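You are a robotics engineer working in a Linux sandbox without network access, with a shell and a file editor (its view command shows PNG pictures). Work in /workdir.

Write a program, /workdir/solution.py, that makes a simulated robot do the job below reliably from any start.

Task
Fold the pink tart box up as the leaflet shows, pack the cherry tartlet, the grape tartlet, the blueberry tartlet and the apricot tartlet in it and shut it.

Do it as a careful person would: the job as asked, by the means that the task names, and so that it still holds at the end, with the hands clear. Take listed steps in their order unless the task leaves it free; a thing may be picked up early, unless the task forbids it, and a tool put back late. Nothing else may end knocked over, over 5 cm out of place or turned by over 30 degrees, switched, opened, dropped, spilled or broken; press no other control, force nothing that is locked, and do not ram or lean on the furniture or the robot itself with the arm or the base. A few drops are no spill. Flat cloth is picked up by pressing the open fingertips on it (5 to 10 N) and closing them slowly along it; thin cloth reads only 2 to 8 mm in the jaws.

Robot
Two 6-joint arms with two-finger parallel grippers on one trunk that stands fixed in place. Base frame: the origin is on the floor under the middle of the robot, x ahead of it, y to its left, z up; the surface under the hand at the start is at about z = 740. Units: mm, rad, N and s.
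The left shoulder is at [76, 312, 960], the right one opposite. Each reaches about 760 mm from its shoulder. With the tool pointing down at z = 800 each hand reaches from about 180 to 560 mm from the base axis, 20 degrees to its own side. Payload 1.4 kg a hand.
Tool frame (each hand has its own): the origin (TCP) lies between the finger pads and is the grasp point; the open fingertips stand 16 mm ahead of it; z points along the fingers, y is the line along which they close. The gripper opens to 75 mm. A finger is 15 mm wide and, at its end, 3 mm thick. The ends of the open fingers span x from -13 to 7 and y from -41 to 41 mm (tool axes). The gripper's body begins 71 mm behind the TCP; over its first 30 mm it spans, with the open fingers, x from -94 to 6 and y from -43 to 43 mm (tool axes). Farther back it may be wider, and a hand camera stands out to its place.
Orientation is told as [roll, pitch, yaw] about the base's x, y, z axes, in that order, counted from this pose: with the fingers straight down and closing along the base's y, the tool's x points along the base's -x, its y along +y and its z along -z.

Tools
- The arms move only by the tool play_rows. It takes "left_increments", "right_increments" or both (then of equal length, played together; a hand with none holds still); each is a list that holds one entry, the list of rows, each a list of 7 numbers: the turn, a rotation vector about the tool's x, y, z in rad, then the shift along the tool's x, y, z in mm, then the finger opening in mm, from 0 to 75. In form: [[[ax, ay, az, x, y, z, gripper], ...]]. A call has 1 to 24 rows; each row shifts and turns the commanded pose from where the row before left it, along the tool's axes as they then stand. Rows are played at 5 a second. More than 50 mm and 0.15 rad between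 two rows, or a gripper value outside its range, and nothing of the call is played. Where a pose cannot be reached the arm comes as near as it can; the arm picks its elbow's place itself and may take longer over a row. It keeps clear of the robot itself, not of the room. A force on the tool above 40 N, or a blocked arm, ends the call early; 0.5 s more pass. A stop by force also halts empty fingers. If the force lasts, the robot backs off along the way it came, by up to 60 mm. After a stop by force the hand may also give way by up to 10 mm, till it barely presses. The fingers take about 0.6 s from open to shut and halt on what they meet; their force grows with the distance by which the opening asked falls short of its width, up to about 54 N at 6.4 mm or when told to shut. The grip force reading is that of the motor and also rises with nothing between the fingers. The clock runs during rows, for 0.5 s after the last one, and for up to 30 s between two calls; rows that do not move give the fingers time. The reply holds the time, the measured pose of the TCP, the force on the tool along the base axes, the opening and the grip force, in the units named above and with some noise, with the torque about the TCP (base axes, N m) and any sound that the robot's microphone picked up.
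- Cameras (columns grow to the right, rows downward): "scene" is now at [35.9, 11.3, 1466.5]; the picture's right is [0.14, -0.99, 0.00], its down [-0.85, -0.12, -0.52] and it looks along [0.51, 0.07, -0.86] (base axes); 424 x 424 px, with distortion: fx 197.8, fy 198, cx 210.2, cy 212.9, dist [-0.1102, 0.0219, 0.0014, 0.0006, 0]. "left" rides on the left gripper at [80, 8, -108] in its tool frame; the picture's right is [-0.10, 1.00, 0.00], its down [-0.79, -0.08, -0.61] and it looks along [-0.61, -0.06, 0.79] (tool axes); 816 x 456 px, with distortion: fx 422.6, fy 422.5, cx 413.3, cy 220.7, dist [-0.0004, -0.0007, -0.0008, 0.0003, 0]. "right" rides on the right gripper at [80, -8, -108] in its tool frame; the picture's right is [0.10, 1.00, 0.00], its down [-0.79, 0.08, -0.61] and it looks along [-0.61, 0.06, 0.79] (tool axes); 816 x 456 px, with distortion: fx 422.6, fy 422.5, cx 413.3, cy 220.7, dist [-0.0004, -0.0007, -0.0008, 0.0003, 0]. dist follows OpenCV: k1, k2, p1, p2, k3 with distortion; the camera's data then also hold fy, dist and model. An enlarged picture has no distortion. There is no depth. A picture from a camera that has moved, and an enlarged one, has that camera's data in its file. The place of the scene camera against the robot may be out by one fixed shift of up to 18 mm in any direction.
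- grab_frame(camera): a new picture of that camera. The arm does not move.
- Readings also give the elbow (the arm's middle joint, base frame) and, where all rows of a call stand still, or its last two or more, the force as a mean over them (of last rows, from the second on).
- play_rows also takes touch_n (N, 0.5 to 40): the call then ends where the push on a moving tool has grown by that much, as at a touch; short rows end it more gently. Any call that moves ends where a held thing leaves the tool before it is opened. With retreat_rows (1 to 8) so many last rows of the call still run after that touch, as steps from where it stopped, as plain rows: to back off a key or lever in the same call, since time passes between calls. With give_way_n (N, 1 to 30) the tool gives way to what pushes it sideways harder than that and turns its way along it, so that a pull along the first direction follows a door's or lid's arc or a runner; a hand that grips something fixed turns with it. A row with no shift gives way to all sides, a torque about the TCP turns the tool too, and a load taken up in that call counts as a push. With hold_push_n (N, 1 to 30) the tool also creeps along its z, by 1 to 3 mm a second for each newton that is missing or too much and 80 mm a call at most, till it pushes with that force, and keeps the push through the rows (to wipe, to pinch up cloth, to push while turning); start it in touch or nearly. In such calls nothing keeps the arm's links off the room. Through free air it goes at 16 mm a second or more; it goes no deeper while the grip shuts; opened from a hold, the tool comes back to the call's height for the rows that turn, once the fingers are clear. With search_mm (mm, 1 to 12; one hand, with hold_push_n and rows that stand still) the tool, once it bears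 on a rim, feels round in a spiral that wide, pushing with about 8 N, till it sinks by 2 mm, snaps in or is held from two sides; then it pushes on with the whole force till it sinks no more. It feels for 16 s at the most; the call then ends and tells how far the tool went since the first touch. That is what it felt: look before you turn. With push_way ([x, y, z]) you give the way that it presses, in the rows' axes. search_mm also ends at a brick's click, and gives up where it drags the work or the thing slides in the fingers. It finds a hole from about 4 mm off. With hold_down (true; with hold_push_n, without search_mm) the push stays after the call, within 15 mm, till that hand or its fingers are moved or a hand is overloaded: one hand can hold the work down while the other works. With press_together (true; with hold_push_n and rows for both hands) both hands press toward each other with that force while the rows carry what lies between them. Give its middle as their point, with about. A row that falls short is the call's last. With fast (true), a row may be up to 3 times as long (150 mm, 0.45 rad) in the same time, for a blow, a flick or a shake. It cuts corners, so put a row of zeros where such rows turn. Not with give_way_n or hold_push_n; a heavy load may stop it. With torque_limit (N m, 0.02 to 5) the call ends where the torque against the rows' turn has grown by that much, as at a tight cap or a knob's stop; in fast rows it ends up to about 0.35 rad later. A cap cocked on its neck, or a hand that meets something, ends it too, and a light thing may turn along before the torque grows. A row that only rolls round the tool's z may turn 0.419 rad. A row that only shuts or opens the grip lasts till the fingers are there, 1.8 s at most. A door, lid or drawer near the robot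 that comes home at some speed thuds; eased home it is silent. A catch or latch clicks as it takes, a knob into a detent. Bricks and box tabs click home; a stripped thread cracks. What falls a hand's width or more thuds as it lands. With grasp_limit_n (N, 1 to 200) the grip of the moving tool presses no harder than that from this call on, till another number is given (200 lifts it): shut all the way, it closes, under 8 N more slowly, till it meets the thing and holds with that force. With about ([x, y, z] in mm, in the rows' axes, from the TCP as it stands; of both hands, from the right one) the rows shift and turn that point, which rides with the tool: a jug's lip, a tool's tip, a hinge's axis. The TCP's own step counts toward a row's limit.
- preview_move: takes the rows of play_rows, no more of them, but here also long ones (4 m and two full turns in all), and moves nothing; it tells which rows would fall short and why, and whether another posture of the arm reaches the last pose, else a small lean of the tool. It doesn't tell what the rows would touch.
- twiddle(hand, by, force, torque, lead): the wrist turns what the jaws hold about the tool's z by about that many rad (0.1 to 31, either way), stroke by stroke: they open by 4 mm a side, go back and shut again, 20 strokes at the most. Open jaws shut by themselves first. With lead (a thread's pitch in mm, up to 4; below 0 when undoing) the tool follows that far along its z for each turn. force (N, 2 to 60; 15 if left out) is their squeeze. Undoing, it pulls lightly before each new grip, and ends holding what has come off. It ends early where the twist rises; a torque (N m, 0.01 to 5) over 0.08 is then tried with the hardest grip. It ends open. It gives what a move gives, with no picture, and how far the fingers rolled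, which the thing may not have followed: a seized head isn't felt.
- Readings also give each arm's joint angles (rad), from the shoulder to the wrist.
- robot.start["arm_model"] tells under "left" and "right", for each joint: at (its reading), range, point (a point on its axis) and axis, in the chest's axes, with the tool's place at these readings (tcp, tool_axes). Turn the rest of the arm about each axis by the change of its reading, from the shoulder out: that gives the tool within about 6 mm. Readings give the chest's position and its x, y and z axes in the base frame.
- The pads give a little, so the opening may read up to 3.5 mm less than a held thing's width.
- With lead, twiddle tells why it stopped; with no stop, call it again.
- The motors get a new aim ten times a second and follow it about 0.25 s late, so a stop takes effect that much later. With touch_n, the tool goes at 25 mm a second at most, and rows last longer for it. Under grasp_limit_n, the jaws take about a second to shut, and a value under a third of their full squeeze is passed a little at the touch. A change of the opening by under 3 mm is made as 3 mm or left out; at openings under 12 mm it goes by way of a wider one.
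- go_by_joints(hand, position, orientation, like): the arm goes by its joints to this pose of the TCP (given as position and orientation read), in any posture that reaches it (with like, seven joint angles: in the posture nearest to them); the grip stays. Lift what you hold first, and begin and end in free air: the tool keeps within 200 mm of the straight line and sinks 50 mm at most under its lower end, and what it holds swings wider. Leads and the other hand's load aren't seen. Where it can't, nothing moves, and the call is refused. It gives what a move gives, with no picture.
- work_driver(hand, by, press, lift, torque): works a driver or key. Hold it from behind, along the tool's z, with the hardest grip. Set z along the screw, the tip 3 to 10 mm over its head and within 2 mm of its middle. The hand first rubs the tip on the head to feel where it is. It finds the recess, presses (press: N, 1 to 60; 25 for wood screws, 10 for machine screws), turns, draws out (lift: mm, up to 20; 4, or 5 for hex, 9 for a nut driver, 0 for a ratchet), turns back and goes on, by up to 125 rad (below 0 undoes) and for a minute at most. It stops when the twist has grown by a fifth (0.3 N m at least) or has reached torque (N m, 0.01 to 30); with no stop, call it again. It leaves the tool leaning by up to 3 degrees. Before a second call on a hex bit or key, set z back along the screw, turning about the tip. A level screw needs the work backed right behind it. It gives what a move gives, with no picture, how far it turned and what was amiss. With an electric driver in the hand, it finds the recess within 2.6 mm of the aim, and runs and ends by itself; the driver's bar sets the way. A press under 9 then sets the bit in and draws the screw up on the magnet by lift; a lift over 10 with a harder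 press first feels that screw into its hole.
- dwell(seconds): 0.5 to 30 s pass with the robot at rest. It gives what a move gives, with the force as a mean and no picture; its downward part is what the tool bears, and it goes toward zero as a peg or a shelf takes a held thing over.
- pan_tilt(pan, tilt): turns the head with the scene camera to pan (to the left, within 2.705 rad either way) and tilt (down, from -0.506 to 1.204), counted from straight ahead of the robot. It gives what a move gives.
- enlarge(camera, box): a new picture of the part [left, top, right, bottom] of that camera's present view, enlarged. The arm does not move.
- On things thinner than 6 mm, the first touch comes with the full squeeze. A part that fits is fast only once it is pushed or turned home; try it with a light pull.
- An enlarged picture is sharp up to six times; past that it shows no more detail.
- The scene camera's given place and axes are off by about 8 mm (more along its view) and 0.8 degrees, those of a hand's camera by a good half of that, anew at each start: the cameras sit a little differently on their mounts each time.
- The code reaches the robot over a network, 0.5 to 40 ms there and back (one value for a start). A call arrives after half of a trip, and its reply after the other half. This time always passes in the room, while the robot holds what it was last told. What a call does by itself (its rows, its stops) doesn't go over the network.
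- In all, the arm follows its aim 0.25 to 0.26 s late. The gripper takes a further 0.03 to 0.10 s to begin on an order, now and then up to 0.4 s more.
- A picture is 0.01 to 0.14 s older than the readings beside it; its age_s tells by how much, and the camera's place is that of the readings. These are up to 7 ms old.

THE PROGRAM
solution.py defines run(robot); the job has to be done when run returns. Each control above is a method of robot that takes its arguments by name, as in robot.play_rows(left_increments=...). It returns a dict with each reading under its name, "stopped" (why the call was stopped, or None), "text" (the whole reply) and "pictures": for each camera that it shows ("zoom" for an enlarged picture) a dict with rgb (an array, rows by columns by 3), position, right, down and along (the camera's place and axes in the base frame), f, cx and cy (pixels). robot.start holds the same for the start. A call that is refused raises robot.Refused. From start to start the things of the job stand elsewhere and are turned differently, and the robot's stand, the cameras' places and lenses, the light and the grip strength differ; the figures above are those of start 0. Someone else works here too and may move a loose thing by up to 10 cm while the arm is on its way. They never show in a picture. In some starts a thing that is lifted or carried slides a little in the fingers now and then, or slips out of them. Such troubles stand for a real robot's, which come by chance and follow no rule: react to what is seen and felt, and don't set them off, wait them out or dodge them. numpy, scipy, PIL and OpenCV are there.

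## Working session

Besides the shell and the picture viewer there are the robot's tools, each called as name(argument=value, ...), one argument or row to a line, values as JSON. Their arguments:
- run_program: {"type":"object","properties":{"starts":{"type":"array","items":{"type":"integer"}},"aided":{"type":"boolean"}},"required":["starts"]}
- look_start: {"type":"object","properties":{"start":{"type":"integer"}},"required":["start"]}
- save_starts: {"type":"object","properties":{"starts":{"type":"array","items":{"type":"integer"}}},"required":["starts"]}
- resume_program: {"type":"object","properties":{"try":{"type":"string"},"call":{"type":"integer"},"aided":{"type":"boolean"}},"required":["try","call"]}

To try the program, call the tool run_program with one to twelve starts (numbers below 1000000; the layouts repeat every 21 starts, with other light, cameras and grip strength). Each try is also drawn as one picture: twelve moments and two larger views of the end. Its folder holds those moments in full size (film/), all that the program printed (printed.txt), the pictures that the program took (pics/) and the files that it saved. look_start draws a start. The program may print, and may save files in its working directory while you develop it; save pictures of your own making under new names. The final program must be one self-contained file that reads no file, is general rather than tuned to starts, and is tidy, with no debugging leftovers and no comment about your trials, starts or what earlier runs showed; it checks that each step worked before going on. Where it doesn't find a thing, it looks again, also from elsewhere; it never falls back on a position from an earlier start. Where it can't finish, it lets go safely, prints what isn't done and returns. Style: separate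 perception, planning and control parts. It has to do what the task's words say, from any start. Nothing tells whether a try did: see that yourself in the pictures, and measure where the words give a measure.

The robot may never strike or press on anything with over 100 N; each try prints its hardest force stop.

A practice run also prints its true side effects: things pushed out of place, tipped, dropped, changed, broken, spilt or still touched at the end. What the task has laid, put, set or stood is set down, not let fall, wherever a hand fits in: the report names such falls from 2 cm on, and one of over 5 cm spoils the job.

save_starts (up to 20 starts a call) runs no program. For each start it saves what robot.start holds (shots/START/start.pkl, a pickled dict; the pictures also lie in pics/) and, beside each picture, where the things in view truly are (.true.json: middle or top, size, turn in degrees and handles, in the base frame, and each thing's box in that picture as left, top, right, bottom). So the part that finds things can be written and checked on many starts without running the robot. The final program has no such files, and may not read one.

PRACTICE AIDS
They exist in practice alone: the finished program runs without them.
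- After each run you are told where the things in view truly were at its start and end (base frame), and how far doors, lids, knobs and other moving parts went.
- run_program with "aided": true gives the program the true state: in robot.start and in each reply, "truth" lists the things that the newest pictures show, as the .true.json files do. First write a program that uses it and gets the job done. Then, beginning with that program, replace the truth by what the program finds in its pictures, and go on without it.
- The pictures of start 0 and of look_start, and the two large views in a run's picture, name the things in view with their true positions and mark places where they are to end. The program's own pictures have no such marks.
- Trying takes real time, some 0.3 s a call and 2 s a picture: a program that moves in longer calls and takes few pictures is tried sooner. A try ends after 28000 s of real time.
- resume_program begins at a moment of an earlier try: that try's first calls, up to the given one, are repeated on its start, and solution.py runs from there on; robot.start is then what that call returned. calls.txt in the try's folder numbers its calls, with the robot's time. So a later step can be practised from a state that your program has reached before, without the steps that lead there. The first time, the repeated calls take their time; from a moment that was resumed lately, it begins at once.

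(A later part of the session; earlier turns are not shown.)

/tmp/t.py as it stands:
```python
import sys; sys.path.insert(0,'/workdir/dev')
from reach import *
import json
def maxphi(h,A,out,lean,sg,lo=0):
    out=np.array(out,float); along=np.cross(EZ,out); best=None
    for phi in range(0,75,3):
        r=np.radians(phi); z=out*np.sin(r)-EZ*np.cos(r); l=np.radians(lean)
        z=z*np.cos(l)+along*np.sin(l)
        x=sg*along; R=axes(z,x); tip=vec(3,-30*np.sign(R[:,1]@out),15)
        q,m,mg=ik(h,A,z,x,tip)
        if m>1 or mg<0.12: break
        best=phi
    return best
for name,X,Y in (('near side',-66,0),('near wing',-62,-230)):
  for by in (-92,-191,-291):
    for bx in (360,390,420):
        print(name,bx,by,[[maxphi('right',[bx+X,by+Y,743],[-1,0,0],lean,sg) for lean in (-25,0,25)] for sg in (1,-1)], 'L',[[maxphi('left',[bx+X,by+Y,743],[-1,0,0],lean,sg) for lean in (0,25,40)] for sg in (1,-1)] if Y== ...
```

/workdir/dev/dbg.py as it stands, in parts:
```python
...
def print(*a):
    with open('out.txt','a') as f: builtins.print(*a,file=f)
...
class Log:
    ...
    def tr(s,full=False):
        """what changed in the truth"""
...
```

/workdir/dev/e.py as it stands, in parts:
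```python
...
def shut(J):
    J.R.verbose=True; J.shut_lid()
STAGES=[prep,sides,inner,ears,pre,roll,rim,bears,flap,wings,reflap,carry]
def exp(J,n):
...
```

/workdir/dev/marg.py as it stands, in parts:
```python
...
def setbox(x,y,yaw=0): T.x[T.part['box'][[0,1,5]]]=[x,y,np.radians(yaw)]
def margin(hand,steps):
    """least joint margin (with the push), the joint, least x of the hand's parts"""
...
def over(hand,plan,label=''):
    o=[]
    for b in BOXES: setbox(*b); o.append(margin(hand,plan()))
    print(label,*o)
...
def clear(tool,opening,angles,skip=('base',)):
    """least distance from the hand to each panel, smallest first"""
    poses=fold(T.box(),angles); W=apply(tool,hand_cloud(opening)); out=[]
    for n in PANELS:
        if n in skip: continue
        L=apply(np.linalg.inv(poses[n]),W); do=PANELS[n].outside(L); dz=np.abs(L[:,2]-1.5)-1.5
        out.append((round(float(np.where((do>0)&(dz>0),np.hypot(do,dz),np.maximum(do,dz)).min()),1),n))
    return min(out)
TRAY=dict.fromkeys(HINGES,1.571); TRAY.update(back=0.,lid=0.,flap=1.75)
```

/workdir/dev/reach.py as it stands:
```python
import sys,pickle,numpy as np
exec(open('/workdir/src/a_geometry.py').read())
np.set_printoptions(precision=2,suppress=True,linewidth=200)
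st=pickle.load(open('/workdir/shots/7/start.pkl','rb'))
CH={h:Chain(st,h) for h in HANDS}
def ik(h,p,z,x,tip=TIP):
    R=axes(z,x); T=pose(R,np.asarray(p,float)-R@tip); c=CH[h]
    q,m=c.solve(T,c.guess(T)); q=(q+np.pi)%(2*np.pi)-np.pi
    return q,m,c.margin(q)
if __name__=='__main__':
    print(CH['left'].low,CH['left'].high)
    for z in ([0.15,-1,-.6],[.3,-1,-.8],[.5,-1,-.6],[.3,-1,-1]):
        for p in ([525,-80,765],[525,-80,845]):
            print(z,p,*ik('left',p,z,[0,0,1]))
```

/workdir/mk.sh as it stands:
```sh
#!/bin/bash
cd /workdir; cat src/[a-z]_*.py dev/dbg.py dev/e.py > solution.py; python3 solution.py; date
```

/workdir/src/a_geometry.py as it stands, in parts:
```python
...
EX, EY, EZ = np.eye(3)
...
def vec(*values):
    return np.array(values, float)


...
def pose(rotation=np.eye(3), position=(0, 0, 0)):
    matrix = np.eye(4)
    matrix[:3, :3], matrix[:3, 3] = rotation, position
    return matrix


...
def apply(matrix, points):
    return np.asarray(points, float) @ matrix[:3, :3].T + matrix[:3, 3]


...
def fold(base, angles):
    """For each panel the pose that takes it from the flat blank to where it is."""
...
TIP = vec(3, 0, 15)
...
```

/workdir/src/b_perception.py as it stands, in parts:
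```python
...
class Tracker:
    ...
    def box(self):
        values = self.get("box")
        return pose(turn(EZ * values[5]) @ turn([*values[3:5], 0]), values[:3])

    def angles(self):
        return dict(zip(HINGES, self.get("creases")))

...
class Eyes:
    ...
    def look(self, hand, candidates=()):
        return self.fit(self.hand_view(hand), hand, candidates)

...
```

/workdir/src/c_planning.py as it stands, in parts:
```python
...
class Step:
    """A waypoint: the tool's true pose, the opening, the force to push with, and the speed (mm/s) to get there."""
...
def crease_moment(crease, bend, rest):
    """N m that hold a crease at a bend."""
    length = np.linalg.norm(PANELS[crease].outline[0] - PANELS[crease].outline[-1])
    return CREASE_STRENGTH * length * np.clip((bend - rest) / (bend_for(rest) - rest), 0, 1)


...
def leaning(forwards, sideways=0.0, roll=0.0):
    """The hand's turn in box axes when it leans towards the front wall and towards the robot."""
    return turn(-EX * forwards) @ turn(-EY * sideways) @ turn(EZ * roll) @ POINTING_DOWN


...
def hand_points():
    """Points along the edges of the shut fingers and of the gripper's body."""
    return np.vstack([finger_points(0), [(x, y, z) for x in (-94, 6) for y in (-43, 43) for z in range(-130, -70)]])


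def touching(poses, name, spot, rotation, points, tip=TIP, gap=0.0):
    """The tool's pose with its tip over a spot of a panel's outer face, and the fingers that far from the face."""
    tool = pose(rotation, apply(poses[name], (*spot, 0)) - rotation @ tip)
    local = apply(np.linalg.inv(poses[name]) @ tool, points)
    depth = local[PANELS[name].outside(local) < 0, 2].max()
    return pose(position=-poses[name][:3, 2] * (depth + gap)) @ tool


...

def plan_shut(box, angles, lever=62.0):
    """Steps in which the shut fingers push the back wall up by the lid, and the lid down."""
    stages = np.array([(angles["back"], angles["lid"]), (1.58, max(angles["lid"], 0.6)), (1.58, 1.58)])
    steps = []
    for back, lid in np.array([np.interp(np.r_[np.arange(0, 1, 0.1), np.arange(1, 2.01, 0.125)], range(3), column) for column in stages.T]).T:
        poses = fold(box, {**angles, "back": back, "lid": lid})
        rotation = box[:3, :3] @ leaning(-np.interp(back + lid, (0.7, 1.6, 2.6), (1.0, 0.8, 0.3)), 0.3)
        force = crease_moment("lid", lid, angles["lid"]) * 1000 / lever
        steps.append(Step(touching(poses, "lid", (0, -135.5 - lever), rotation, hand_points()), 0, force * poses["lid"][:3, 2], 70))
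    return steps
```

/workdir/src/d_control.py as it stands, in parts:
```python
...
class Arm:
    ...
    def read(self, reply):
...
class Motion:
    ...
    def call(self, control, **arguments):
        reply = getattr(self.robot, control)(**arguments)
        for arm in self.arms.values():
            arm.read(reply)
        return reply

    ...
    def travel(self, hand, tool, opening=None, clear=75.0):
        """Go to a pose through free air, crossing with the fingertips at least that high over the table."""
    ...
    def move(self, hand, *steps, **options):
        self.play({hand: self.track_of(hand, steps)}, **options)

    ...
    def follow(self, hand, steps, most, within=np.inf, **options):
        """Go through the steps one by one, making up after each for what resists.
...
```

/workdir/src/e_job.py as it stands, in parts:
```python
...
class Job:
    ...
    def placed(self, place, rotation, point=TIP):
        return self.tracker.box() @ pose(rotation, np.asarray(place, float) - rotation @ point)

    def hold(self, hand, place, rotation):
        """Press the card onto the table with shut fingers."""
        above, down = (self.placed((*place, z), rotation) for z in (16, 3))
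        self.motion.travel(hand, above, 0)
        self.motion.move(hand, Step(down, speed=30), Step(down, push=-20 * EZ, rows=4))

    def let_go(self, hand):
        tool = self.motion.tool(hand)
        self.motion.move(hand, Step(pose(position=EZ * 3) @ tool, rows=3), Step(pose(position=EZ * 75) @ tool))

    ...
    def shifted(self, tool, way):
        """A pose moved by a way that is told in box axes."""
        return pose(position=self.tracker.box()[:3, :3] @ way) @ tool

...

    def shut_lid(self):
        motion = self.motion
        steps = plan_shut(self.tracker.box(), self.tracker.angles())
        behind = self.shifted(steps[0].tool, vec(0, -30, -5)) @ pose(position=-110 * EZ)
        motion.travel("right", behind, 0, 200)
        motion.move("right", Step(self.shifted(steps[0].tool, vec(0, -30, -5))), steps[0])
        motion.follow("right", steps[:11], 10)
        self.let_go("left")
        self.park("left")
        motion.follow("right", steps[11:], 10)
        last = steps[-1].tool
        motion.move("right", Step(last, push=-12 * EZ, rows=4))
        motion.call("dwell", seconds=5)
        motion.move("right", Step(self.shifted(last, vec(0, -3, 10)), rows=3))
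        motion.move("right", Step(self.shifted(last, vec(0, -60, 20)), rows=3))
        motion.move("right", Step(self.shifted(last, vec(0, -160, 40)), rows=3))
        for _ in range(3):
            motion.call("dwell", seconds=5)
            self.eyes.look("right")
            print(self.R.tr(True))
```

```bash
cd /workdir && cat src/b_perception.py
```

```text
# ======================================================================================
# Perception
# ======================================================================================

class Camera:
    """A picture with its lens.  The pose's axes are right, down and along."""

    def __init__(self, picture):
        self.rgb = np.asarray(picture["rgb"])
        self.focal = vec(picture["f"], picture.get("fy") or picture["f"])
        self.centre = vec(picture["cx"], picture["cy"])
        dist = picture.get("dist")
        self.dist = np.zeros(5) if dist is None else vec(*dist)
        self.given = pose(axes(picture["along"], picture["right"]), picture["position"])
        self.pose = self.given

    def project(self, points):
        local = (points - self.pose[:3, 3]) @ self.pose[:3, :3]
        depth = np.maximum(local[..., 2], 1.0)
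        x, y = local[..., 0] / depth, local[..., 1] / depth
        k1, k2, p1, p2, k3 = self.dist
        r2 = np.minimum(x * x + y * y, 4.0)
        gain = 1 + r2 * (k1 + r2 * (k2 + r2 * k3))
        bent = np.stack([x * gain + 2 * p1 * x * y + p2 * (r2 + 2 * x * x),
                         y * gain + p1 * (r2 + 2 * y * y) + 2 * p2 * x * y], -1)
        return bent * self.focal + self.centre

    def slopes(self, points):
        """Pixels per mm of each point's motion along x, y and z."""
        at = self.project(points)
        return np.stack([self.project(points + 0.1 * axis) - at for axis in np.eye(3)], -1) / 0.1

    def shows(self, pixels, border=3):
        height, width = self.rgb.shape[:2]
        return ((pixels > border) & (pixels < vec(width, height) - 1 - border)).all(-1)


def sample(image, pixels, order=1):
    return map_coordinates(image, [pixels[..., 1], pixels[..., 0]], order=order, mode="nearest")


def image_normals(slopes, tangents, outward):
    along = unit(np.einsum("nij,nj->ni", slopes, tangents))
    normals = along[:, ::-1] * [1, -1]
    return normals * np.sign((normals * np.einsum("nij,nj->ni", slopes, outward)).sum(1))[:, None]


def find_drops(image, pixels, normals, reach, blocked=None):
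    """Along each normal, within its reach: where the image falls most steeply, and by how much."""
    steps = np.arange(-np.ceil(reach.max()) - 1.5, np.ceil(reach.max()) + 1.6, 0.5)
    lines = pixels[:, None] + normals[:, None] * steps[:, None]
    beside = 1.5 * normals[:, None, ::-1] * [1, -1]
    profile = (sample(image, lines - beside) + sample(image, lines) + sample(image, lines + beside)) / 3
    drops, steps = profile[:, :-4] - profile[:, 4:], steps[2:-2]
    if blocked is not None:
        drops = drops * (1 - sample(blocked, lines[:, 2:-2], 0))
    favour = np.clip(1 - 0.5 * (steps / (reach[:, None] + 0.5)) ** 2, 0, 1) * (np.abs(steps) <= reach[:, None])
    best = np.clip((drops * favour).argmax(1), 1, len(steps) - 2)
    before, peak, after = (drops[np.arange(len(best)), best + k] for k in (-1, 0, 1))
    shift = np.clip(0.5 * (before - after) / np.minimum(before - 2 * peak + after, -1e-6), -1, 1)
    return steps[best] + 0.5 * shift, np.where(peak >= np.maximum(before, after), peak, 0.0)


def points_along(a, b, spacing, inset=1.5):
    length = np.linalg.norm(b - a)
    count = int((length - 2 * inset) / spacing + 0.6)
    shares = (inset + (np.arange(count) + 0.5) / max(count, 1) * (length - 2 * inset)) / length
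    return a + shares[:, None] * (b - a)


def make_edge_points():
    """Points on the blank's cut edges and creases: place, direction, outward normal, panel, edge, kind."""
    rows = []

    def add(name, a, b, outward, crease):
        for point in points_along(a, b, 5.0):
            rows.append((*point, CARD / 2, *unit(b - a), 0, *outward, 0, list(PANELS).index(name), add.edge, crease))
        add.edge += 1

    add.edge = 0
    for panel in PANELS.values():
        for a, b in panel.cuts:
            normal = unit(b - a)[::-1] * [1, -1]
            add(panel.name, a, b, normal * np.sign(normal @ (a - panel.middle)), 0)
        if panel.parent:
            a, b = (vec(*p, 0) - panel.pivot for p in panel.outline[[0, -1]])
            a, b = (panel.pivot[:2] + panel.axis[:2] * (p @ panel.axis) for p in (a, b))
            normal = panel.axis[1::-1] * [1, -1]
            add(panel.name, a, b, normal * np.sign(normal @ (a - panel.middle)), 1)
    for slot in SLOTS:
        for a, b in zip(slot, slot[1:]):
            add("base", a, b, unit(slot[:4].mean(0) - (a + b) / 2), 0)
    rows = np.array(rows)
    return rows[:, :3], rows[:, 3:6], rows[:, 6:9], rows[:, 9].astype(int), rows[:, 10].astype(int), rows[:, 11] > 0


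EDGE_AT, EDGE_ALONG, EDGE_OUT, EDGE_PANEL, EDGE_ID, EDGE_IS_CREASE = make_edge_points()
MOVED_BY = np.array([[hinge in lineage(name) for hinge in HINGES] for name in PANELS])
PARENT_OF = np.array([list(PANELS).index(panel.parent or "base") for panel in PANELS.values()])


def moved_by(creases):
    """Which panels these creases move."""
    return MOVED_BY[:, [HINGES.index(crease) for crease in creases]].any(1)


def panels_hit(poses, eye, points):
    """For each panel and sight line: how far behind the point the line meets the panel (nan: not at all)."""
    behind = np.full((len(PANELS), len(points)), np.nan)
    for i, (name, panel) in enumerate(PANELS.items()):
        rotation, origin = poses[name][:3, :3], poses[name][:3, 3]
        start, ends = (eye - origin) @ rotation, (points - origin) @ rotation
        ways = unit(ends - start)
        travel = (CARD / 2 - start[2]) / np.where(np.abs(ways[:, 2]) < 1e-6, 1e-6, ways[:, 2])
        hit = (panel.outside(start + ways * travel[:, None]) < 0) & (travel > 0)
        behind[i, hit] = (travel - np.linalg.norm(ends - start, axis=1))[hit]
    return behind


def visible_edges(poses, eye):
    """The box's edge points that an eye sees with card on their inner side and something else outside."""
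    placed = np.array(list(poses.values()))
    rotations = placed[EDGE_PANEL, :3, :3]
    points = np.einsum("nij,nj->ni", rotations, EDGE_AT) + placed[EDGE_PANEL, :3, 3]
    along, outward = (np.einsum("nij,nj->ni", rotations, v) for v in (EDGE_ALONG, EDGE_OUT))
    view = unit(eye - points)
    facing = (rotations[:, :, 2] * view).sum(1)
    cut_shows = ((outward * view).sum(1) > 0.15) & ~EDGE_IS_CREASE
    across = unit(cross(along, view))
    across *= np.sign((across * outward).sum(1))[:, None]
    parent_inward = np.einsum("nij,nj->ni", placed[PARENT_OF[EDGE_PANEL], :3, :3], EDGE_OUT)
    on_skyline = (parent_inward * across).sum(1) < 0.05
    points = points + CARD / 2 * np.where(EDGE_IS_CREASE[:, None], across, np.sign(facing)[:, None] * rotations[:, :, 2])
    own = np.arange(len(PANELS))[:, None] == EDGE_PANEL
    before = np.where(own, np.nan, panels_hit(poses, eye, points - 1.5 * across))
    beyond = np.where(own, np.nan, panels_hit(poses, eye, points + 2.0 * across))
    hidden = (before < -2.5).any(0) | (beyond < -2.5).any(0)
    against_card = (beyond > -2.5).any(0)
    usable = (np.abs(facing) > 0.2) & ~hidden & (cut_shows | ~against_card) & (on_skyline | ~EDGE_IS_CREASE)
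    return np.flatnonzero(usable), points[usable], along[usable], across[usable]


def finger_edges(opening):
    """Points, directions and outward normals of the fingers' outline as their own camera sees it."""
    pieces = [((6.5, 2.36, 13.3), (6.5, 6.37, -9.3), 8, EY), ((6.5, 6.97, -12.3), (6.5, 23.56, -52), 10, EY),
              ((6.5, 0.9, 14.26), (6.5, 2.1, 14.26), 3, EZ)]
    if opening > 50:
        pieces += [((-8.68, 0, 12.26), (-19.25, 0, 0.1), 5, -EY), ((-20.25, 0, -1.9), (-42.23, 0, -35), 8, -EY)]
    rows = [np.r_[(point + EY * opening / 2) * side, np.subtract(b, a) * side, outward * side]
            for side in (vec(1, 1, 1), vec(1, -1, 1)) for a, b, count, outward in pieces
            for point in np.linspace(a, b, count)]
    return np.split(np.array(rows), 3, axis=1)


def card_brightness(rgb):
    """An image in which the pink card is brighter than the table, its own cut edges and the robot."""
    rgb = rgb.astype(np.float32)
    return cv2.GaussianBlur(rgb[..., 2] - 0.45 * rgb[..., 1], (0, 0), 0.8)


def robot_shapes(tool, joints, opening):
    """Convex pieces that enclose one arm, as (corners, padding)."""
    def block(xs, ys, zs):
        return apply(tool, [(x, y, z) for x in xs for y in ys for z in zs])

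    shapes = [(block((-94, 6), (-48, 48), (-101, -60)), 3), (apply(tool, [(-44, 0, -95), (-44, 0, -175)]), 35),
              (apply(tool, [(-20, 0, -125), (80, 0, -120)]), 14), (apply(tool, [(80, 0, -110)]), 24),
              (joints[4:6], 50), (joints[3:5], 55), (joints[2:4], 50), (joints[1:3], 55)]
    for s in (1, -1):
        finger = [(7, 0, 15), (-8, 0, 15), (7, 3, 15), (-8, 3, 15), (7, 0, -62), (7, 27, -62), (-70, 0, -62), (-70, 27, -62)]
        shapes.append((apply(tool, (finger + EY * opening / 2) * [1, s, 1]), 2))
    return shapes


def paint_shapes(camera, shapes):
    mask = np.zeros(camera.rgb.shape[:2], np.uint8)
    for corners, padding in shapes:
        cloud = (corners[:, None] + padding * np.vstack([np.eye(3), -np.eye(3), unit(np.indices((2, 2, 2)).reshape(3, -1).T - 0.5)])).reshape(-1, 3)
        depth = (cloud - camera.pose[:3, 3]) @ camera.pose[:3, 2]
        if (depth > 15).sum() >= 3:
            pixels = np.clip(camera.project(cloud[depth > 15]), -8000, 8000).astype(np.int32)
            cv2.fillConvexPoly(mask, cv2.convexHull(pixels), 1)
    return mask


def top_view(camera, corner, size, scale, height=TABLE):
    """The picture laid onto a level plane: rows run along x from the corner, columns along y."""
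    grid = np.indices((size[0] // scale, size[1] // scale)).transpose(1, 2, 0) * scale + corner
    pixels = camera.project(np.dstack([grid, np.full(grid.shape[:2], height)])).astype(np.float32)
    return cv2.remap(camera.rgb, pixels[..., 0], pixels[..., 1], cv2.INTER_LINEAR).astype(np.float32)


def find_blank(camera):
    """Place and turn of the flat blank on the table, and how well a pink patch there has its shape (up to 1)."""
    corner, scale, half = vec(-250, -1000), 4, 95
    view = top_view(camera, corner, (1300, 2000), scale)
    pinkness = np.log(view + 8) @ np.float32([1, -2, 1])
    masks = [(pinkness > level).astype(np.float32) for level in (0.0, 0.07, 0.15)]
    found = []
    for yaw in np.radians(np.arange(-180, 180, 4)):
        shape = np.zeros((2 * half + 1, 2 * half + 1), np.float32)
        for panel in PANELS.values():
            cv2.fillPoly(shape, [np.round(panel.outline @ turn(EZ * yaw)[:2, :2].T / scale + half).astype(np.int32)[:, ::-1]], 1)
        ring = cv2.dilate(shape, np.ones((13, 13))) - shape
        for mask in masks:
            _, score, _, (column, row) = cv2.minMaxLoc(cv2.matchTemplate(mask, shape / shape.sum() - ring / ring.sum(), cv2.TM_CCORR))
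            found.append((score, *(corner + scale * (vec(row, column) + half)), yaw))
    score, *place = max(found)
    return place, score


WOBBLE = vec(0.0015, 0.0015, 0.002, 0.003, 0.003, 0.003)
WOBBLE_REACH = 0.8


class Tracker:
    """Kalman filter over the arms' and cameras' errors and the box's place and crease angles."""

    def __init__(self, chains):
        self.chains = chains
        spreads = {"head": [12] * 3 + [0.012] * 3, "box": [20, 20, 0.1, 0.0005, 0.0005, 0.05], "creases": [0.002] * len(HINGES)}
        for hand in HANDS:
            spreads.update({(hand, "joints"): [0.03] * 6, (hand, "wobble"): WOBBLE,
                            (hand, "base"): [8, 8, 5, 0.015, 0.015, 0.002], (hand, "mount"): [4] * 3 + [0.007] * 3})
        ends = np.cumsum([len(spread) for spread in spreads.values()])
        self.part = {key: np.arange(end - len(spread), end) for (key, spread), end in zip(spreads.items(), ends)}
        self.cov = np.diag(np.concatenate(list(spreads.values())) ** 2)
        self.x = np.zeros(len(self.cov))
        self.x[self.part["box"][2]] = TABLE
        self.seen_at = {hand: np.zeros(6) for hand in HANDS}

    def get(self, *key):
        return self.x[self.part[key if len(key) > 1 else key[0]]]

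    # ---- what is believed ----

    def box(self):
        values = self.get("box")
        return pose(turn(EZ * values[5]) @ turn([*values[3:5], 0]), values[:3])

    def angles(self):
        return dict(zip(HINGES, self.get("creases")))

    def panels(self):
        return fold(self.box(), self.angles())

    def arm_errors(self, hand, q):
        """The arm's true base pose, and what to add to its joint readings near posture q."""
        base = self.get(hand, "base")
        lasting = np.exp(-np.linalg.norm(q - self.seen_at[hand]) / WOBBLE_REACH)
        return (pose(position=base[:3]) @ turn_about(self.chains[hand].points[0], base[3:]),
                self.get(hand, "joints") + lasting * self.get(hand, "wobble"))

    def links(self, hand, q):
        base, offsets = self.arm_errors(hand, q)
        tool, points, directions = self.chains[hand].links(q + offsets)
        return base @ tool, apply(base, points), directions @ base[:3, :3].T

    def solve(self, hand, goal, near):
        """Joint readings at which the tool truly stands at a pose, and the miss."""
        base, offsets = self.arm_errors(hand, near)
        q, miss = self.chains[hand].solve(np.linalg.inv(base) @ goal, near + offsets)
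        return q - self.arm_errors(hand, q - offsets)[1], miss

    def mount(self, hand):
        s = 1 if hand == "left" else -1
        error = self.get(hand, "mount")
        return pose(turn(error[3:]) @ axes((-0.609, -0.06 * s, 0.791), (-0.097 * s, 0.995, 0)), vec(80, 8 * s, -108) + error[:3])

    def place(self, camera, source, q=None):
        """Set a camera's pose to the believed one; return the filter's entries that move it, and their twists."""
        if source == "head":
            error = self.get("head")
            camera.pose = pose(position=error[:3]) @ turn_about(camera.given[:3, 3], error[3:]) @ camera.given
            return self.part["head"], rigid_twists(camera.pose[:3, 3])
        tool, points, directions = self.links(source, q)
        camera.pose = tool @ self.mount(source)
        joints = hinge_twist(points, directions)
        return (np.concatenate([self.part[source, key] for key in ("joints", "wobble", "base", "mount")]),
                np.vstack([joints, joints, rigid_twists(points[0]), rigid_twists(camera.pose[:3, 3], tool[:3, :3])]))

    # ---- what has been done ----

    def reset(self, index, value, spread):
        self.x[index] = value
        self.cov[index, :] = self.cov[:, index] = 0
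        self.cov[index, index] = np.square(spread)

    def expect(self, crease, angle, spread):
        self.reset(self.part["creases"][HINGES.index(crease)], angle, spread)

    def box_may_move(self, shift, twist, by=(0, 0, 0)):
        index = self.part["box"][[0, 1, 5]]
        self.x[index] += by
        self.cov[index, index] += np.square([shift, shift, twist])

    def arm_moved(self, hand, q):
        lasting = np.exp(-np.linalg.norm(q - self.seen_at[hand]) / WOBBLE_REACH) * 0.9
        index = self.part[hand, "wobble"]
        self.x[index] *= lasting
        self.cov[index, :] *= lasting
        self.cov[:, index] *= lasting
        self.cov[index, index] += (1 - lasting ** 2) * WOBBLE ** 2
        self.seen_at[hand] = q.copy()

    # ---- what is seen ----

    def update(self, measure, reaches):
        """Iterated, robust update.  measure(reach, cov) gives rows of (jacobian, miss, spread, weight)."""
        prior, information = self.x.copy(), np.linalg.inv(self.cov)
        total = information
        for reach in reaches:
            jacobian, miss, spread, weight = measure(reach)
            step = np.zeros_like(prior)
            for scale in (max(1.0, reach / 2), max(1.0, reach / 4), max(1.0, reach / 8)):
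                left = (miss - jacobian @ step) / spread
                weights = weight / (spread * scale) ** 2 / (1 + (left / (1.5 * scale)) ** 2) ** 2
                total = information + jacobian.T @ (jacobian * weights[:, None])
                step = np.linalg.solve(total, jacobian.T @ (weights * miss) - information @ (self.x - prior))
            self.x = self.x + step
        self.cov = np.linalg.inv(total)
        self.cov = (self.cov + self.cov.T) / 2
        return np.abs(miss - jacobian @ step) < 2.5 * spread

    def see_fingers(self, camera, hand, opening):
        """Find how the hand's camera sits from the outline of its own fingers."""
        darkness = -cv2.GaussianBlur(camera.rgb.astype(np.float32).mean(2), (0, 0), 0.7)
        points, along, outward = finger_edges(opening)

        def measure(reach):
            camera.pose = self.mount(hand)
            slopes = camera.slopes(points)
            normals = image_normals(slopes, along, outward)
            miss, drop = find_drops(darkness, camera.project(points), normals, np.full(len(points), reach))
            pull = np.einsum("ni,nij->nj", normals, slopes)
            jacobian = np.zeros((len(points), len(self.x)))
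            jacobian[:, self.part[hand, "mount"]] = -np.hstack([pull, cross(points, pull)]) @ rigid_twists(camera.pose[:3, 3]).T
            return jacobian, miss, np.full(len(points), 0.5), 0.5 * (drop > 15)

        return self.update(measure, (35, 25, 15, 8, 4, 2, 2)).mean()

    def edges_in_view(self, camera, poses, blocked, panels):
        """Of the chosen panels' edge points that the camera sees: index, place, pixel, normal, slopes and depth."""
        index, points, along, outward = visible_edges(poses, camera.pose[:3, 3])
        pixels = camera.project(points)
        depth = (points - camera.pose[:3, 3]) @ camera.pose[:3, 2]
        keep = panels[EDGE_PANEL[index]] & camera.shows(pixels) & (depth > 30) & (sample(blocked, pixels, 0) == 0)
        slopes = camera.slopes(points[keep])
        return index[keep], points[keep], pixels[keep], image_normals(slopes, along[keep], outward[keep]), slopes, depth[keep]

    def choose(self, camera, blocked, candidates):
        """Of several settings of some creases, the one whose edges the picture bears out best, and how well."""
        image, scores = card_brightness(camera.rgb), []
        for candidate in candidates:
            poses = fold(self.box(), {**self.angles(), **candidate})
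            index, _, pixels, normals, _, depth = self.edges_in_view(camera, poses, blocked, moved_by(candidate))
            drop = find_drops(image, pixels, normals, 0.8 + 0.7 * camera.focal[0] / depth, blocked)[1] if len(index) else depth
            scores.append((np.minimum(drop / 14, 1) - 0.4).sum())
        self.last_scores = np.array(scores)
        best = np.convolve(scores, [0.25, 0.5, 0.25], "same").argmax()
        return candidates[best], scores[best]

    def see_box(self, camera, source, q, blocked, ignore=()):
        """Fit the box's edges in a picture.  Returns the share and number of the edge points in view that fit."""
        image = card_brightness(camera.rgb)
        doubt = self.cov.copy()
        last = {}

        def measure(reach):
            entries, twists = self.place(camera, source, q)
            poses = self.panels()
            index, points, pixels, normals, slopes, depth = self.edges_in_view(camera, poses, blocked, ~moved_by(ignore))
            jacobian = np.zeros((len(index), len(self.x)))
            if len(index) == 0:
                last.update(index=index, found=np.zeros(0, bool), pixels=pixels, normals=pixels, miss=depth)
                return jacobian, depth, depth, depth
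            pull = np.einsum("ni,nij->nj", normals, slopes)
            lines = np.hstack([pull, cross(points, pull)])
            creases = np.array([hinge_twist(apply(poses[name], PANELS[name].pivot), poses[name][:3, :3] @ PANELS[name].axis)
                                for name in HINGES])
            jacobian[:, entries] = -lines @ twists.T
            jacobian[:, self.part["box"]] = lines @ rigid_twists(poses["base"][:3, 3]).T
            jacobian[:, self.part["creases"]] = lines @ creases.T * MOVED_BY[EDGE_PANEL[index]]
            spread = np.hypot(0.4, np.where(EDGE_IS_CREASE[index], 0.6, 0.25) * camera.focal[0] / depth)
            unsure = np.sqrt(np.einsum("ni,ij,nj->n", jacobian, doubt, jacobian))
            miss, drop = find_drops(image, pixels, normals, np.minimum(3 * unsure + 3 * spread, reach + spread), blocked)
            found = drop > 6
            crowd = np.bincount(EDGE_ID[index], found)[EDGE_ID[index]]
            last.update(index=index, found=found, pixels=pixels, normals=normals, miss=miss)
            return jacobian, miss, spread, found / (1 + crowd / 4)

        fits = self.update(measure, (70, 45, 30, 20, 12, 7, 4, 2, 2)) & last["found"]
        self.place(camera, source, q)
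        self.last_fit = dict(last, fits=fits)
        return fits.sum() / max(len(fits), 1), fits.sum()


class Eyes:
    """Takes the pictures and keeps the tracker up to date with them."""

    def __init__(self, robot, arms, tracker):
        self.robot, self.arms, self.tracker = robot, arms, tracker
        self.wide = None

    def turn_head(self, point):
        self.robot.pan_tilt(pan=float(np.arctan2(point[1], point[0])), tilt=1.05)

    def wide_view(self):
        self.wide = Camera(self.robot.grab_frame(camera="scene")["pictures"]["scene"])
        self.tracker.place(self.wide, "head")
        return self.wide

    def see_blank(self):
        """Find the flat blank anew.  Returns whether it was found."""
        place, score = find_blank(self.wide_view())
        if score < 0.45:
            return False
        self.tracker.reset(self.tracker.part["box"][[0, 1, 5]], place, [15, 15, 0.05])
        self.look_from_head((0, -70, 0), 300)
        return self.look_from_head((0, 20, 0))[0] > 0.5

    def zoom(self, point, radius):
        """The head's enlarged view of what lies within a radius of a point."""
        half = max(36, radius * self.wide.focal[0] / ((point - self.wide.pose[:3, 3]) @ self.wide.pose[:3, 2]))
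        middle = np.clip(self.wide.project(point), half, len(self.wide.rgb) - 1 - half)
        box = [int(v) for v in (*(middle - half), *(middle + half))]
        camera = Camera(self.robot.enlarge(camera="scene", box=box)["pictures"]["zoom"])
        self.tracker.place(camera, "head")
        return camera

    def hand_view(self, hand):
        camera = Camera(self.robot.grab_frame(camera=hand)["pictures"][hand])
        self.tracker.arm_moved(hand, self.arms[hand].q)
        self.tracker.place(camera, hand, self.arms[hand].q)
        return camera

    def robot_mask(self, camera, source):
        shapes = []
        for hand, arm in self.arms.items():
            own = robot_shapes(*self.tracker.links(hand, arm.q)[:2], arm.opening)
            shapes += own if hand != source else own[:1] + own[-2:]
        return paint_shapes(camera, shapes)

    def fit(self, camera, source, candidates=()):
        """Update the box from a picture.  Candidates are possible settings of creases whose angles are open."""
        tracker, q = self.tracker, None if source == "head" else self.arms[source].q
        blocked = self.robot_mask(camera, source)
        if candidates:
            doubt = tracker.cov.copy()
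            tracker.see_box(camera, source, q, blocked, ignore=candidates[0])
            tracker.cov = doubt
            for crease, angle in tracker.choose(camera, blocked, candidates)[0].items():
                tracker.expect(crease, angle, 0.04)
        return tracker.see_box(camera, source, q, blocked)

    def look(self, hand, candidates=()):
        return self.fit(self.hand_view(hand), hand, candidates)

    def look_from_head(self, point=(0, 0, 0), radius=190, candidates=()):
        return self.fit(self.zoom(apply(self.tracker.box(), point), radius), "head", candidates)

    def check_mount(self, hand):
        camera = self.hand_view(hand)
        self.tracker.see_fingers(camera, hand, self.arms[hand].opening)
        self.tracker.place(camera, hand, self.arms[hand].q)
        return self.fit(camera, hand)
```

```bash
cd /workdir && ls runs/053_start12 | head -30; ls runs/053_start12/film; cat dev/dry.py dev/coll.py; ls tmp pics | head -60
```

```text
calls.txt
cp457.pkl
cp483.pkl
film
film.png
log.pkl
look0451.pkl
look0457.pkl
look0459.pkl
look0483.pkl
o0451_right.jpg
o0457_right.jpg
o0459_right.jpg
o0483_right.jpg
out.txt
pics
printed.txt
solution.py
00_470s.png
01_496s.png
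02_523s.png
03_551s.png
04_581s.png
05_612s.png
06_649s.png
07_685s.png
08_723s.png
09_764s.png
10_804s.png
11_819s.png
"""Kinematic dry run of solution.py: python3 dev/dry.py START"""
import sys,os,json,pickle,runpy,numpy as np
from scipy.spatial.transform import Rotation
def truth_of(n):
    t=json.load(open(f'/workdir/shots/{n}/pics/000_scene.true.json'))
    return t if isinstance(t,list) else [v for v in t.values() if isinstance(v,list)][0]
class Fake:
    class Refused(Exception): pass
    dry=True
    def __init__(s,n,G):
        s.G=G; s.start=pickle.load(open(f'/workdir/shots/{n}/start.pkl','rb')); s.start['truth']=truth_of(n); s.start['truth']+=[dict(name=v,now=0.) for v in ('pink tart box '+x for x in G['TN'].values()) if v not in [t['name'] for t in s.start['truth']]]
        s.ch={h:G['Chain'](s.start,h) for h in G['HANDS']}; s.q={h:c.zero.copy() for h,c in s.ch.items()}
        s.cmd={h:s.ch[h].forward(s.q[h]) for h in s.q}; s.op={h:75. for h in s.q}; s.t=0
    def reply(s):
        r=dict(s.start); r['clock']=s.t
        for h in s.q:
            T=s.ch[h].forward(s.q[h]); r[h+'_position']=T[:3,3].tolist(); r[h+'_orientation']=Rotation.from_matrix(T[:3,:3]@s.G['POINTING_DOWN']).as_euler('xyz').tolist()
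            r[h+'_joint angles']=np.insert(s.q[h],2,0).tolist(); r[h+'_opening']=s.op[h]
        r['pictures']=dict(r['pictures'],zoom=r['pictures']['scene']); r['stopped']=None
        return r
    def play_rows(s,**k):
        for h in s.q:
            rows=k.get(h+'_increments')
            if rows:
                assert 1<=len(rows[0])<=24
                for row in rows[0]:
                    assert np.linalg.norm(row[:3])<=0.15 and np.linalg.norm(row[3:6])<=50 and 0<=row[6]<=75,row
                    s.cmd[h]=s.cmd[h]@s.G['pose'](s.G['turn'](row[:3]),row[3:6]); s.q[h]=s.ch[h].solve(s.cmd[h],s.q[h])[0]; s.op[h]=max(row[6],40*(k.get("grasp_limit_n")==20))
                n=len(rows[0])
        s.t+=0.5+0.2*n
        return s.reply()
    def go_by_joints(s,hand,position,orientation,like):
        s.q[hand]=np.delete(like,2); s.cmd[hand]=s.ch[hand].forward(s.q[hand]); s.t+=3; return s.reply()
    def __getattr__(s,n): return lambda **k: s.reply()
if __name__=='__main__':
    os.makedirs('/workdir/tmp/dry',exist_ok=True); os.chdir('/workdir/tmp/dry')
    G=runpy.run_path('/workdir/solution.py')
    for n in sys.argv[1:]:
        if os.path.exists('out.txt'): os.remove('out.txt')
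        F=Fake(int(n),G); b=[t for t in F.start['truth'] if t['name']=='pink tart box'][0]['centre']; G['run'].__globals__['find_blank']=lambda c:([b[0],b[1],0],1)
        try: G['run'](F); print(n,'ok',round(F.t),'s')
        except G['Failed'] as e:
            import traceback; print(n,'FAILED',e,[f.lineno for f in traceback.extract_tb(e.__traceback__)], traceback.extract_tb(e.__traceback__)[2].line[:150])
"""closest approach between panels: exec after marg.py"""
def slab_points(name,sp=1.0):
    o=PANELS[name].outline; P=np.vstack([np.linspace(a,b,int(np.linalg.norm(b-a)/sp)+2) for a,b in zip(o,np.roll(o,-1,0))])
    return np.vstack([np.c_[P,np.full(len(P),z)] for z in (0,1.5,3)])
SL={n:slab_points(n) for n in PANELS}
def gap(poses,a,b):
    best=(99,)
    for u,v in ((a,b),(b,a)):
        W=apply(poses[u],SL[u]); L=apply(np.linalg.inv(poses[v]),W)
        do=PANELS[v].outside(L); dz=np.abs(L[:,2]-1.5)-1.5
        d=np.where((do>0)&(dz>0),np.hypot(do,dz),np.maximum(do,dz)); i=d.argmin()
        if d[i]<best[0]: best=(round(float(d[i]),1),W[i].round(0).tolist(),u+' edge')
    return best
def state(**k):
    n={'S':'far side','E':'far front ear','BE':'far back ear','W':'far wing'}
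    return fold(np.eye(4),{n.get(a,a):np.radians(v) for a,v in k.items()})
pics:

tmp:
a.png
b.png
cal.pkl
dry
scenes0.png
scenes1.png
t.py
```

View /workdir/runs/053_start12/film.png

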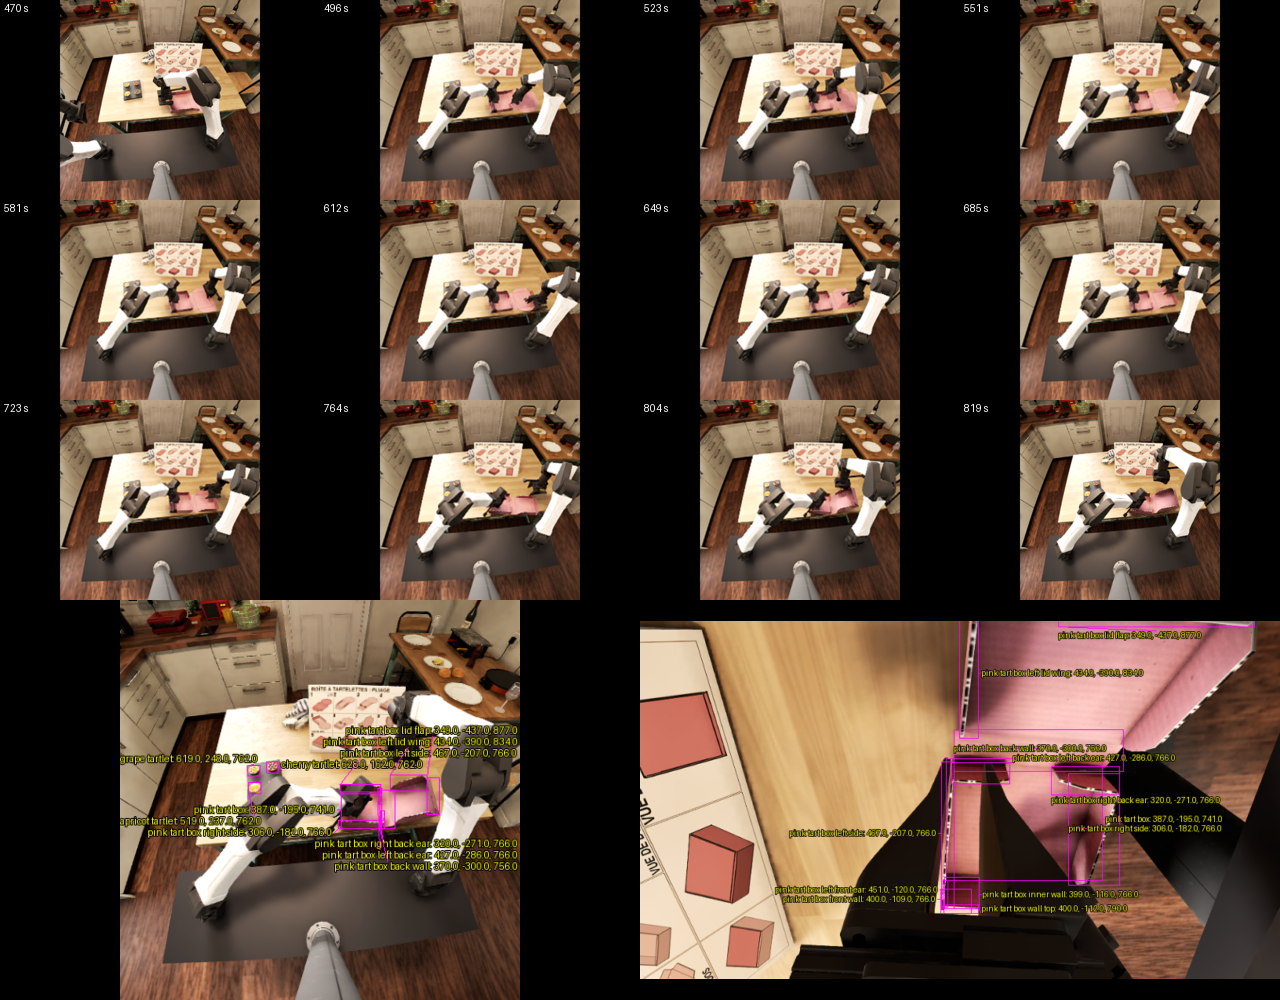

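```bash
cd /workdir && cat tmp/t.py; cat runs/053_start12/printed.txt | cut -c1-300 | head -20; ls start0 start0/pics
```

```text
exec(open('/workdir/dev/marg.py').read())
A=dict(TRAY); A['far wing']=A['near wing']=1.66
over('right',lambda: plan_carry(T.box(),A,1.35,0.2),'carry')
setbox(385,-194,-9); print(margin('right',plan_carry(T.box(),A,1.35,0.2)))
for k,s in enumerate(plan_carry(T.box(),A,1.35,0.2)):
    if k%2==0: print(k,clear(s.tool,3,{**A,'back':1.35*k/14,'lid':.2*k/14},('far wing',)),end=' ')
print(apart([Step(J.placed((-10,15,3),leaning(0.5,0.5,-0.8)),0)],plan_carry(T.box(),A,1.35,0.2)[-5::2]))
for b in (0.5,0.7):
    A['back']=b; A['lid']=0.0
    over('right',lambda: plan_shut(T.box(),A),'shut')
    setbox(385,-194,-9); steps=plan_shut(T.box(),A)
    behind = J.shifted(steps[0].tool, vec(0, -30, -5)) @ pose(position=-110 * EZ)
    print(margin('right',steps),margin('right',[Step(behind)]),margin('right',[Step(pose(position=EZ*100)@behind)]),apply(np.linalg.inv(T.box())@steps[0].tool,TIP),apply(np.linalg.inv(T.box())@behind,TIP),clear(behind,0,A),clear(pose(position=EZ*60)@behind,0,A))
start0:
pics

start0/pics:
000_left.json
000_left.png
000_right.json
000_right.png
000_scene.json
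000_scene.png
```

```bash
cd /workdir && python3 - <<'EOF'
import re
p='src/c_planning.py'; s=open(p).read()
i=s.index('def plan_shut')
s=s[:i]+'''def plan_shut(box, angles):
    """Steps in which the shut fingers raise the lid by its end, slide down it to push the back wall home, and lay it down."""
    stages = np.array([(0, 0, 148, 0.6), (1.2, 0.15, 148, 0.7), (1.4, 0.2, 60, 0.85), (1.58, 0.6, 60, 0.7),
                       (1.58, 1.1, 70, 0.5), (1.58, 1.57, 100, 0.3)])
    stages[:, :2] = np.maximum(stages[:, :2], (angles["back"], angles["lid"]))
    steps = []
    for back, lid, lever, lean in np.array([np.interp(np.arange(0, 5.1, 0.2), range(6), column) for column in stages.T]).T:
        poses = fold(box, {**angles, "back": back, "lid": lid})
        force = crease_moment("lid", lid, angles["lid"]) * 1000 / lever
        steps.append(Step(touching(poses, "lid", (0, -135.5 - lever), box[:3, :3] @ leaning(-lean, 0.3), hand_points()),
                          0, force * poses["lid"][:3, 2], 70))
    return steps
'''
open(p,'w').write(s)
EOF
./mk.sh; cat > tmp/t.py <<'EOF'
exec(open('/workdir/dev/marg.py').read())
A=dict(TRAY); A['far wing']=A['near wing']=1.66
for b in (0.5,0.7):
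    A['back']=b; A['lid']=0.0
    over('right',lambda: plan_shut(T.box(),A),'shut')
    setbox(385,-194,-9); steps=plan_shut(T.box(),A)
    print([margin('right',[s]) for s in steps[::2]])
    print([apply(np.linalg.inv(T.box())@s.tool,TIP)[1:].round().tolist() for s in steps[::2]])
    behind = J.shifted(steps[0].tool, vec(0, -30, 0))
    for h in (0,30,60): print(h,margin('right',[Step(pose(position=EZ*h)@behind)]),clear(pose(position=EZ*h)@behind,0,A))
for lean in (0.7,0.9,1.0):
  for roll in (0,1.57,-1.57):
    over('left',lambda:[Step(J.placed((0,90,42),leaning(lean,0,roll)))],f'back {lean} {roll}')
EOF
python3 tmp/t.py
```

```text
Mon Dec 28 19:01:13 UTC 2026
shut 0.39j3x260 0.26j3x249 0.45j3x248 0.30j3x274 0.51j3x223
['0.66j3x202', '0.55j3x207', '0.55j3x216', '0.68j3x221', '0.70j4x223', '0.63j4x224', '0.70j4x226', '0.78j2x229', '0.76j2x232', '0.75j2x234', '0.76j2x237', '0.77j2x241', '0.80j2x244']
[[-267.0, 83.0], [-226.0, 141.0], [-170.0, 180.0], [-128.0, 176.0], [-109.0, 144.0], [-97.0, 110.0], [-79.0, 109.0], [-62.0, 105.0], [-48.0, 99.0], [-36.0, 93.0], [-25.0, 84.0], [-8.0, 75.0], [7.0, 62.0]]
0 0.56j3x197 (26.9, 'lid')
30 0.47j3x197 (23.1, 'flap')
60 0.36j3x197 (41.3, 'flap')
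shut 0.40j3x260 0.28j3x249 0.46j3x250 0.32j3x274 0.52j3x225
['0.60j3x205', '0.54j3x210', '0.56j3x217', '0.68j3x221', '0.70j4x223', '0.63j4x224', '0.70j4x226', '0.78j2x229', '0.76j2x232', '0.75j2x234', '0.76j2x237', '0.77j2x241', '0.80j2x244']
[[-244.0, 120.0], [-207.0, 158.0], [-163.0, 183.0], [-128.0, 176.0], [-109.0, 144.0], [-97.0, 110.0], [-79.0, 109.0], [-62.0, 105.0], [-48.0, 99.0], [-36.0, 93.0], [-25.0, 84.0], [-8.0, 75.0], [7.0, 62.0]]
0 0.51j3x200 (27.0, 'lid')
30 0.40j3x200 (25.6, 'flap')
60 0.29j3x200 (46.9, 'flap')
back 0.7 0 0.99j4x297 1.06j4x269 0.95j4x324 1.02j4x294 0.95j4x299
back 0.7 1.57 -0.27j5x347 -0.43j5x313 -0.15j5x371 -0.36j5x338 -0.15j5x346
back 0.7 -1.57 1.05j4x347 1.13j4x320 1.00j4x365 1.09j4x345 1.00j4x340
back 0.9 0 0.83j4x297 0.91j4x268 0.77j4x326 0.87j4x293 0.77j4x301
back 0.9 1.57 -0.34j5x347 -0.50j5x313 -0.21j5x372 -0.42j5x338 -0.20j5x347
back 0.9 -1.57 0.90j4x347 1.00j4x318 0.83j4x367 0.95j4x343 0.83j4x342
back 1.0 0 0.75j4x297 0.85j4x267 0.69j4x326 0.80j4x292 0.68j4x301
back 1.0 1.57 -0.39j5x347 -0.55j5x313 -0.27j5x372 -0.48j5x338 -0.25j5x347
back 1.0 -1.57 0.82j4x347 0.94j4x318 0.75j4x368 0.88j4x343 0.75j4x343
```

```bash
cd /workdir && python3 - <<'EOF'
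p='src/e_job.py'; s=open(p).read()
i=s.index('    def shut_lid')
s=s[:i]+'''    def shut_lid(self):
        motion = self.motion
        self.hold("left", (0, 97), leaning(0.55))
        self.eyes.look("left")
        steps = plan_shut(self.shifted(self.tracker.box(), 4 * EY), self.tracker.angles())
        behind = self.shifted(steps[0].tool, vec(0, -35, 0))
        motion.travel("right", behind, 0, 190)
        for step in steps:
            motion.follow("right", [step], 10)
        last = steps[-1].tool
        for force in (6, 12):
            motion.move("right", Step(last, push=-force * EZ, rows=4))
        motion.call("dwell", seconds=5)
        self.let_go("left")
        for way in ((0, 0, 3), (0, -3, 10), (0, -20, 30), (0, -60, 60), (0, -120, 90)):
            motion.move("right", Step(self.shifted(last, vec(*way)), rows=3))
        for _ in range(3):
            motion.call("dwell", seconds=5)
            self.eyes.look("right")
            print(self.R.tr(True))
'''
open(p,'w').write(s)
p='dev/e.py'; s=open(p).read()
s=s.replace("J.R.verbose=True; J.shut_lid()","J.R.verbose=True; J.let_go('left'); J.shut_lid()").replace("reflap,carry]","reflap,carry,shut]")
open(p,'w').write(s)
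EOF
./mk.sh
```

```text
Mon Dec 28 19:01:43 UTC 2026
```

resume_program(
  try="053_start12",
  call=483,
  aided=true,
)

```text
start 12: the program ran to its end; ended at 862 s after 32 calls; force stops 1, the hardest at 40 N; side effects: tart box front is still touched; tart box lid is still touched; picture: runs/054_start12/film.png
truly, at the start (base frame, mm): pink tart box middle [510.0, -142.0, 742.0], turned 180.0 degrees; cherry tartlet middle [628.0, 162.0, 762.0], turned 96.0 degrees; pink tart box inside top [510.0, -143.0, 743.0], turned 180.0 degrees; grape tartlet middle [619.0, 248.0, 762.0], turned 119.0 degrees; blueberry tartlet middle [528.0, 151.0, 762.0], turned 142.0 degrees; apricot tartlet middle [519.0, 237.0, 762.0], turned 165.0 degrees; pink tart box right side middle [404.0, -141.0, 742.0], turned to -0.0 degrees (shut 90.0, open 0.0); pink tart box right front ear middle [404.0, -29.0, 741.0], turned to 0.0 degrees (shut 90.0, open 0.0); pink tart box right back ear middle [404.0, -252.0, 742.0], turned to -0.0 degrees (shut 90.0, open 0.0); pink tart box front wall middle [510.0, -30.0, 741.0], turned to 0.0 degrees (shut 90.0, open 0.0); pink tart box wall top middle [510.0, -2.0, 741.0], turned to -0.0 degrees (shut 90.0, open 0.0); pink tart box inner wall middle [510.0, 25.0, 741.0], turned to -0.0 degrees (shut 90.0, open 0.0); pink tart box back wall middle [510.0, -253.0, 742.0], turned to -0.0 degrees (shut 90.0, open 0.0); pink tart box right lid wing middle [414.0, -362.0, 741.0], turned to 0.0 degrees (shut 90.0, open 0.0); pink tart box left side middle [616.0, -142.0, 742.0], turned to -0.0 degrees (shut 90.0, open 0.0); pink tart box left front ear middle [616.0, -29.0, 741.0], turned to 0.0 degrees (shut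 90.0, open 0.0)
truly, at the end (base frame, mm): pink tart box middle [418.0, -158.0, 742.0], turned 177.0 degrees; pink tart box inside top [418.0, -160.0, 743.0], turned 177.0 degrees; blueberry tartlet middle [528.0, 151.0, 762.0], turned 142.0 degrees; pink tart box front wall middle [423.0, -72.0, 766.0], turned to 89.4 degrees (shut 90.0, open 0.0); pink tart box inner wall middle [422.0, -79.0, 766.0], turned to 87.9 degrees (shut 90.0, open 0.0); pink tart box wall top middle [422.0, -75.0, 790.0], turned to 91.3 degrees (shut 90.0, open 0.0); pink tart box back wall middle [413.0, -245.0, 766.0], turned to 90.8 degrees (shut 90.0, open 0.0); pink tart box right back ear middle [359.0, -235.0, 766.0], turned to 97.0 degrees (shut 90.0, open 0.0); pink tart box lid middle [415.0, -202.0, 860.0], turned to 30.7 degrees (shut 90.0, open 0.0); pink tart box left back ear middle [467.0, -241.0, 766.0], turned to 97.5 degrees (shut 90.0, open 0.0); pink tart box right lid wing middle [341.0, -179.0, 853.0], turned to 94.7 degrees (shut 90.0, open 0.0); pink tart box left lid wing middle [493.0, -188.0, 853.0], turned to 91.1 degrees (shut 90.0, open 0.0); pink tart box right side middle [336.0, -154.0, 766.0], turned to 89.5 degrees (shut 90.0, open 0.0); pink tart box left side middle [499.0, -163.0, 766.0], turned to 89.8 degrees (shut 90.0, open 0.0); pink tart box lid flap middle [418.0, -145.0, 916.0], turned to 102.6 degrees (shut 90.0, open 0.0); pastry board middle [573.0, 200.0, 746.0], turned 96.0 degrees
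truly, parts that move: pink tart box right side turns from 90 (shut) to 0 (open) degrees: -0 at the start, -0 to 90 on the way, 89.5 at the end; pink tart box right front ear turns from 90 (shut) to 0 (open) degrees: 0 at the start, 0 to 0 on the way, 0 at the end; pink tart box right back ear turns from 90 (shut) to 0 (open) degrees: -0 at the start, -0 to 128.2 on the way, 97 at the end; pink tart box front wall turns from 90 (shut) to 0 (open) degrees: 0 at the start, 0 to 90.6 on the way, 89.4 at the end; pink tart box wall top turns from 90 (shut) to 0 (open) degrees: -0 at the start, -0 to 91.5 on the way, 91.3 at the end; pink tart box inner wall turns from 90 (shut) to 0 (open) degrees: -0 at the start, -0 to 87.9 on the way, 87.9 at the end; pink tart box back wall turns from 90 (shut) to 0 (open) degrees: -0 at the start, -0 to 91.7 on the way, 90.8 at the end; pink tart box right lid wing turns from 90 (shut) to 0 (open) degrees: 0 at the start, 0 to 94.7 on the way, 94.7 at the end
```

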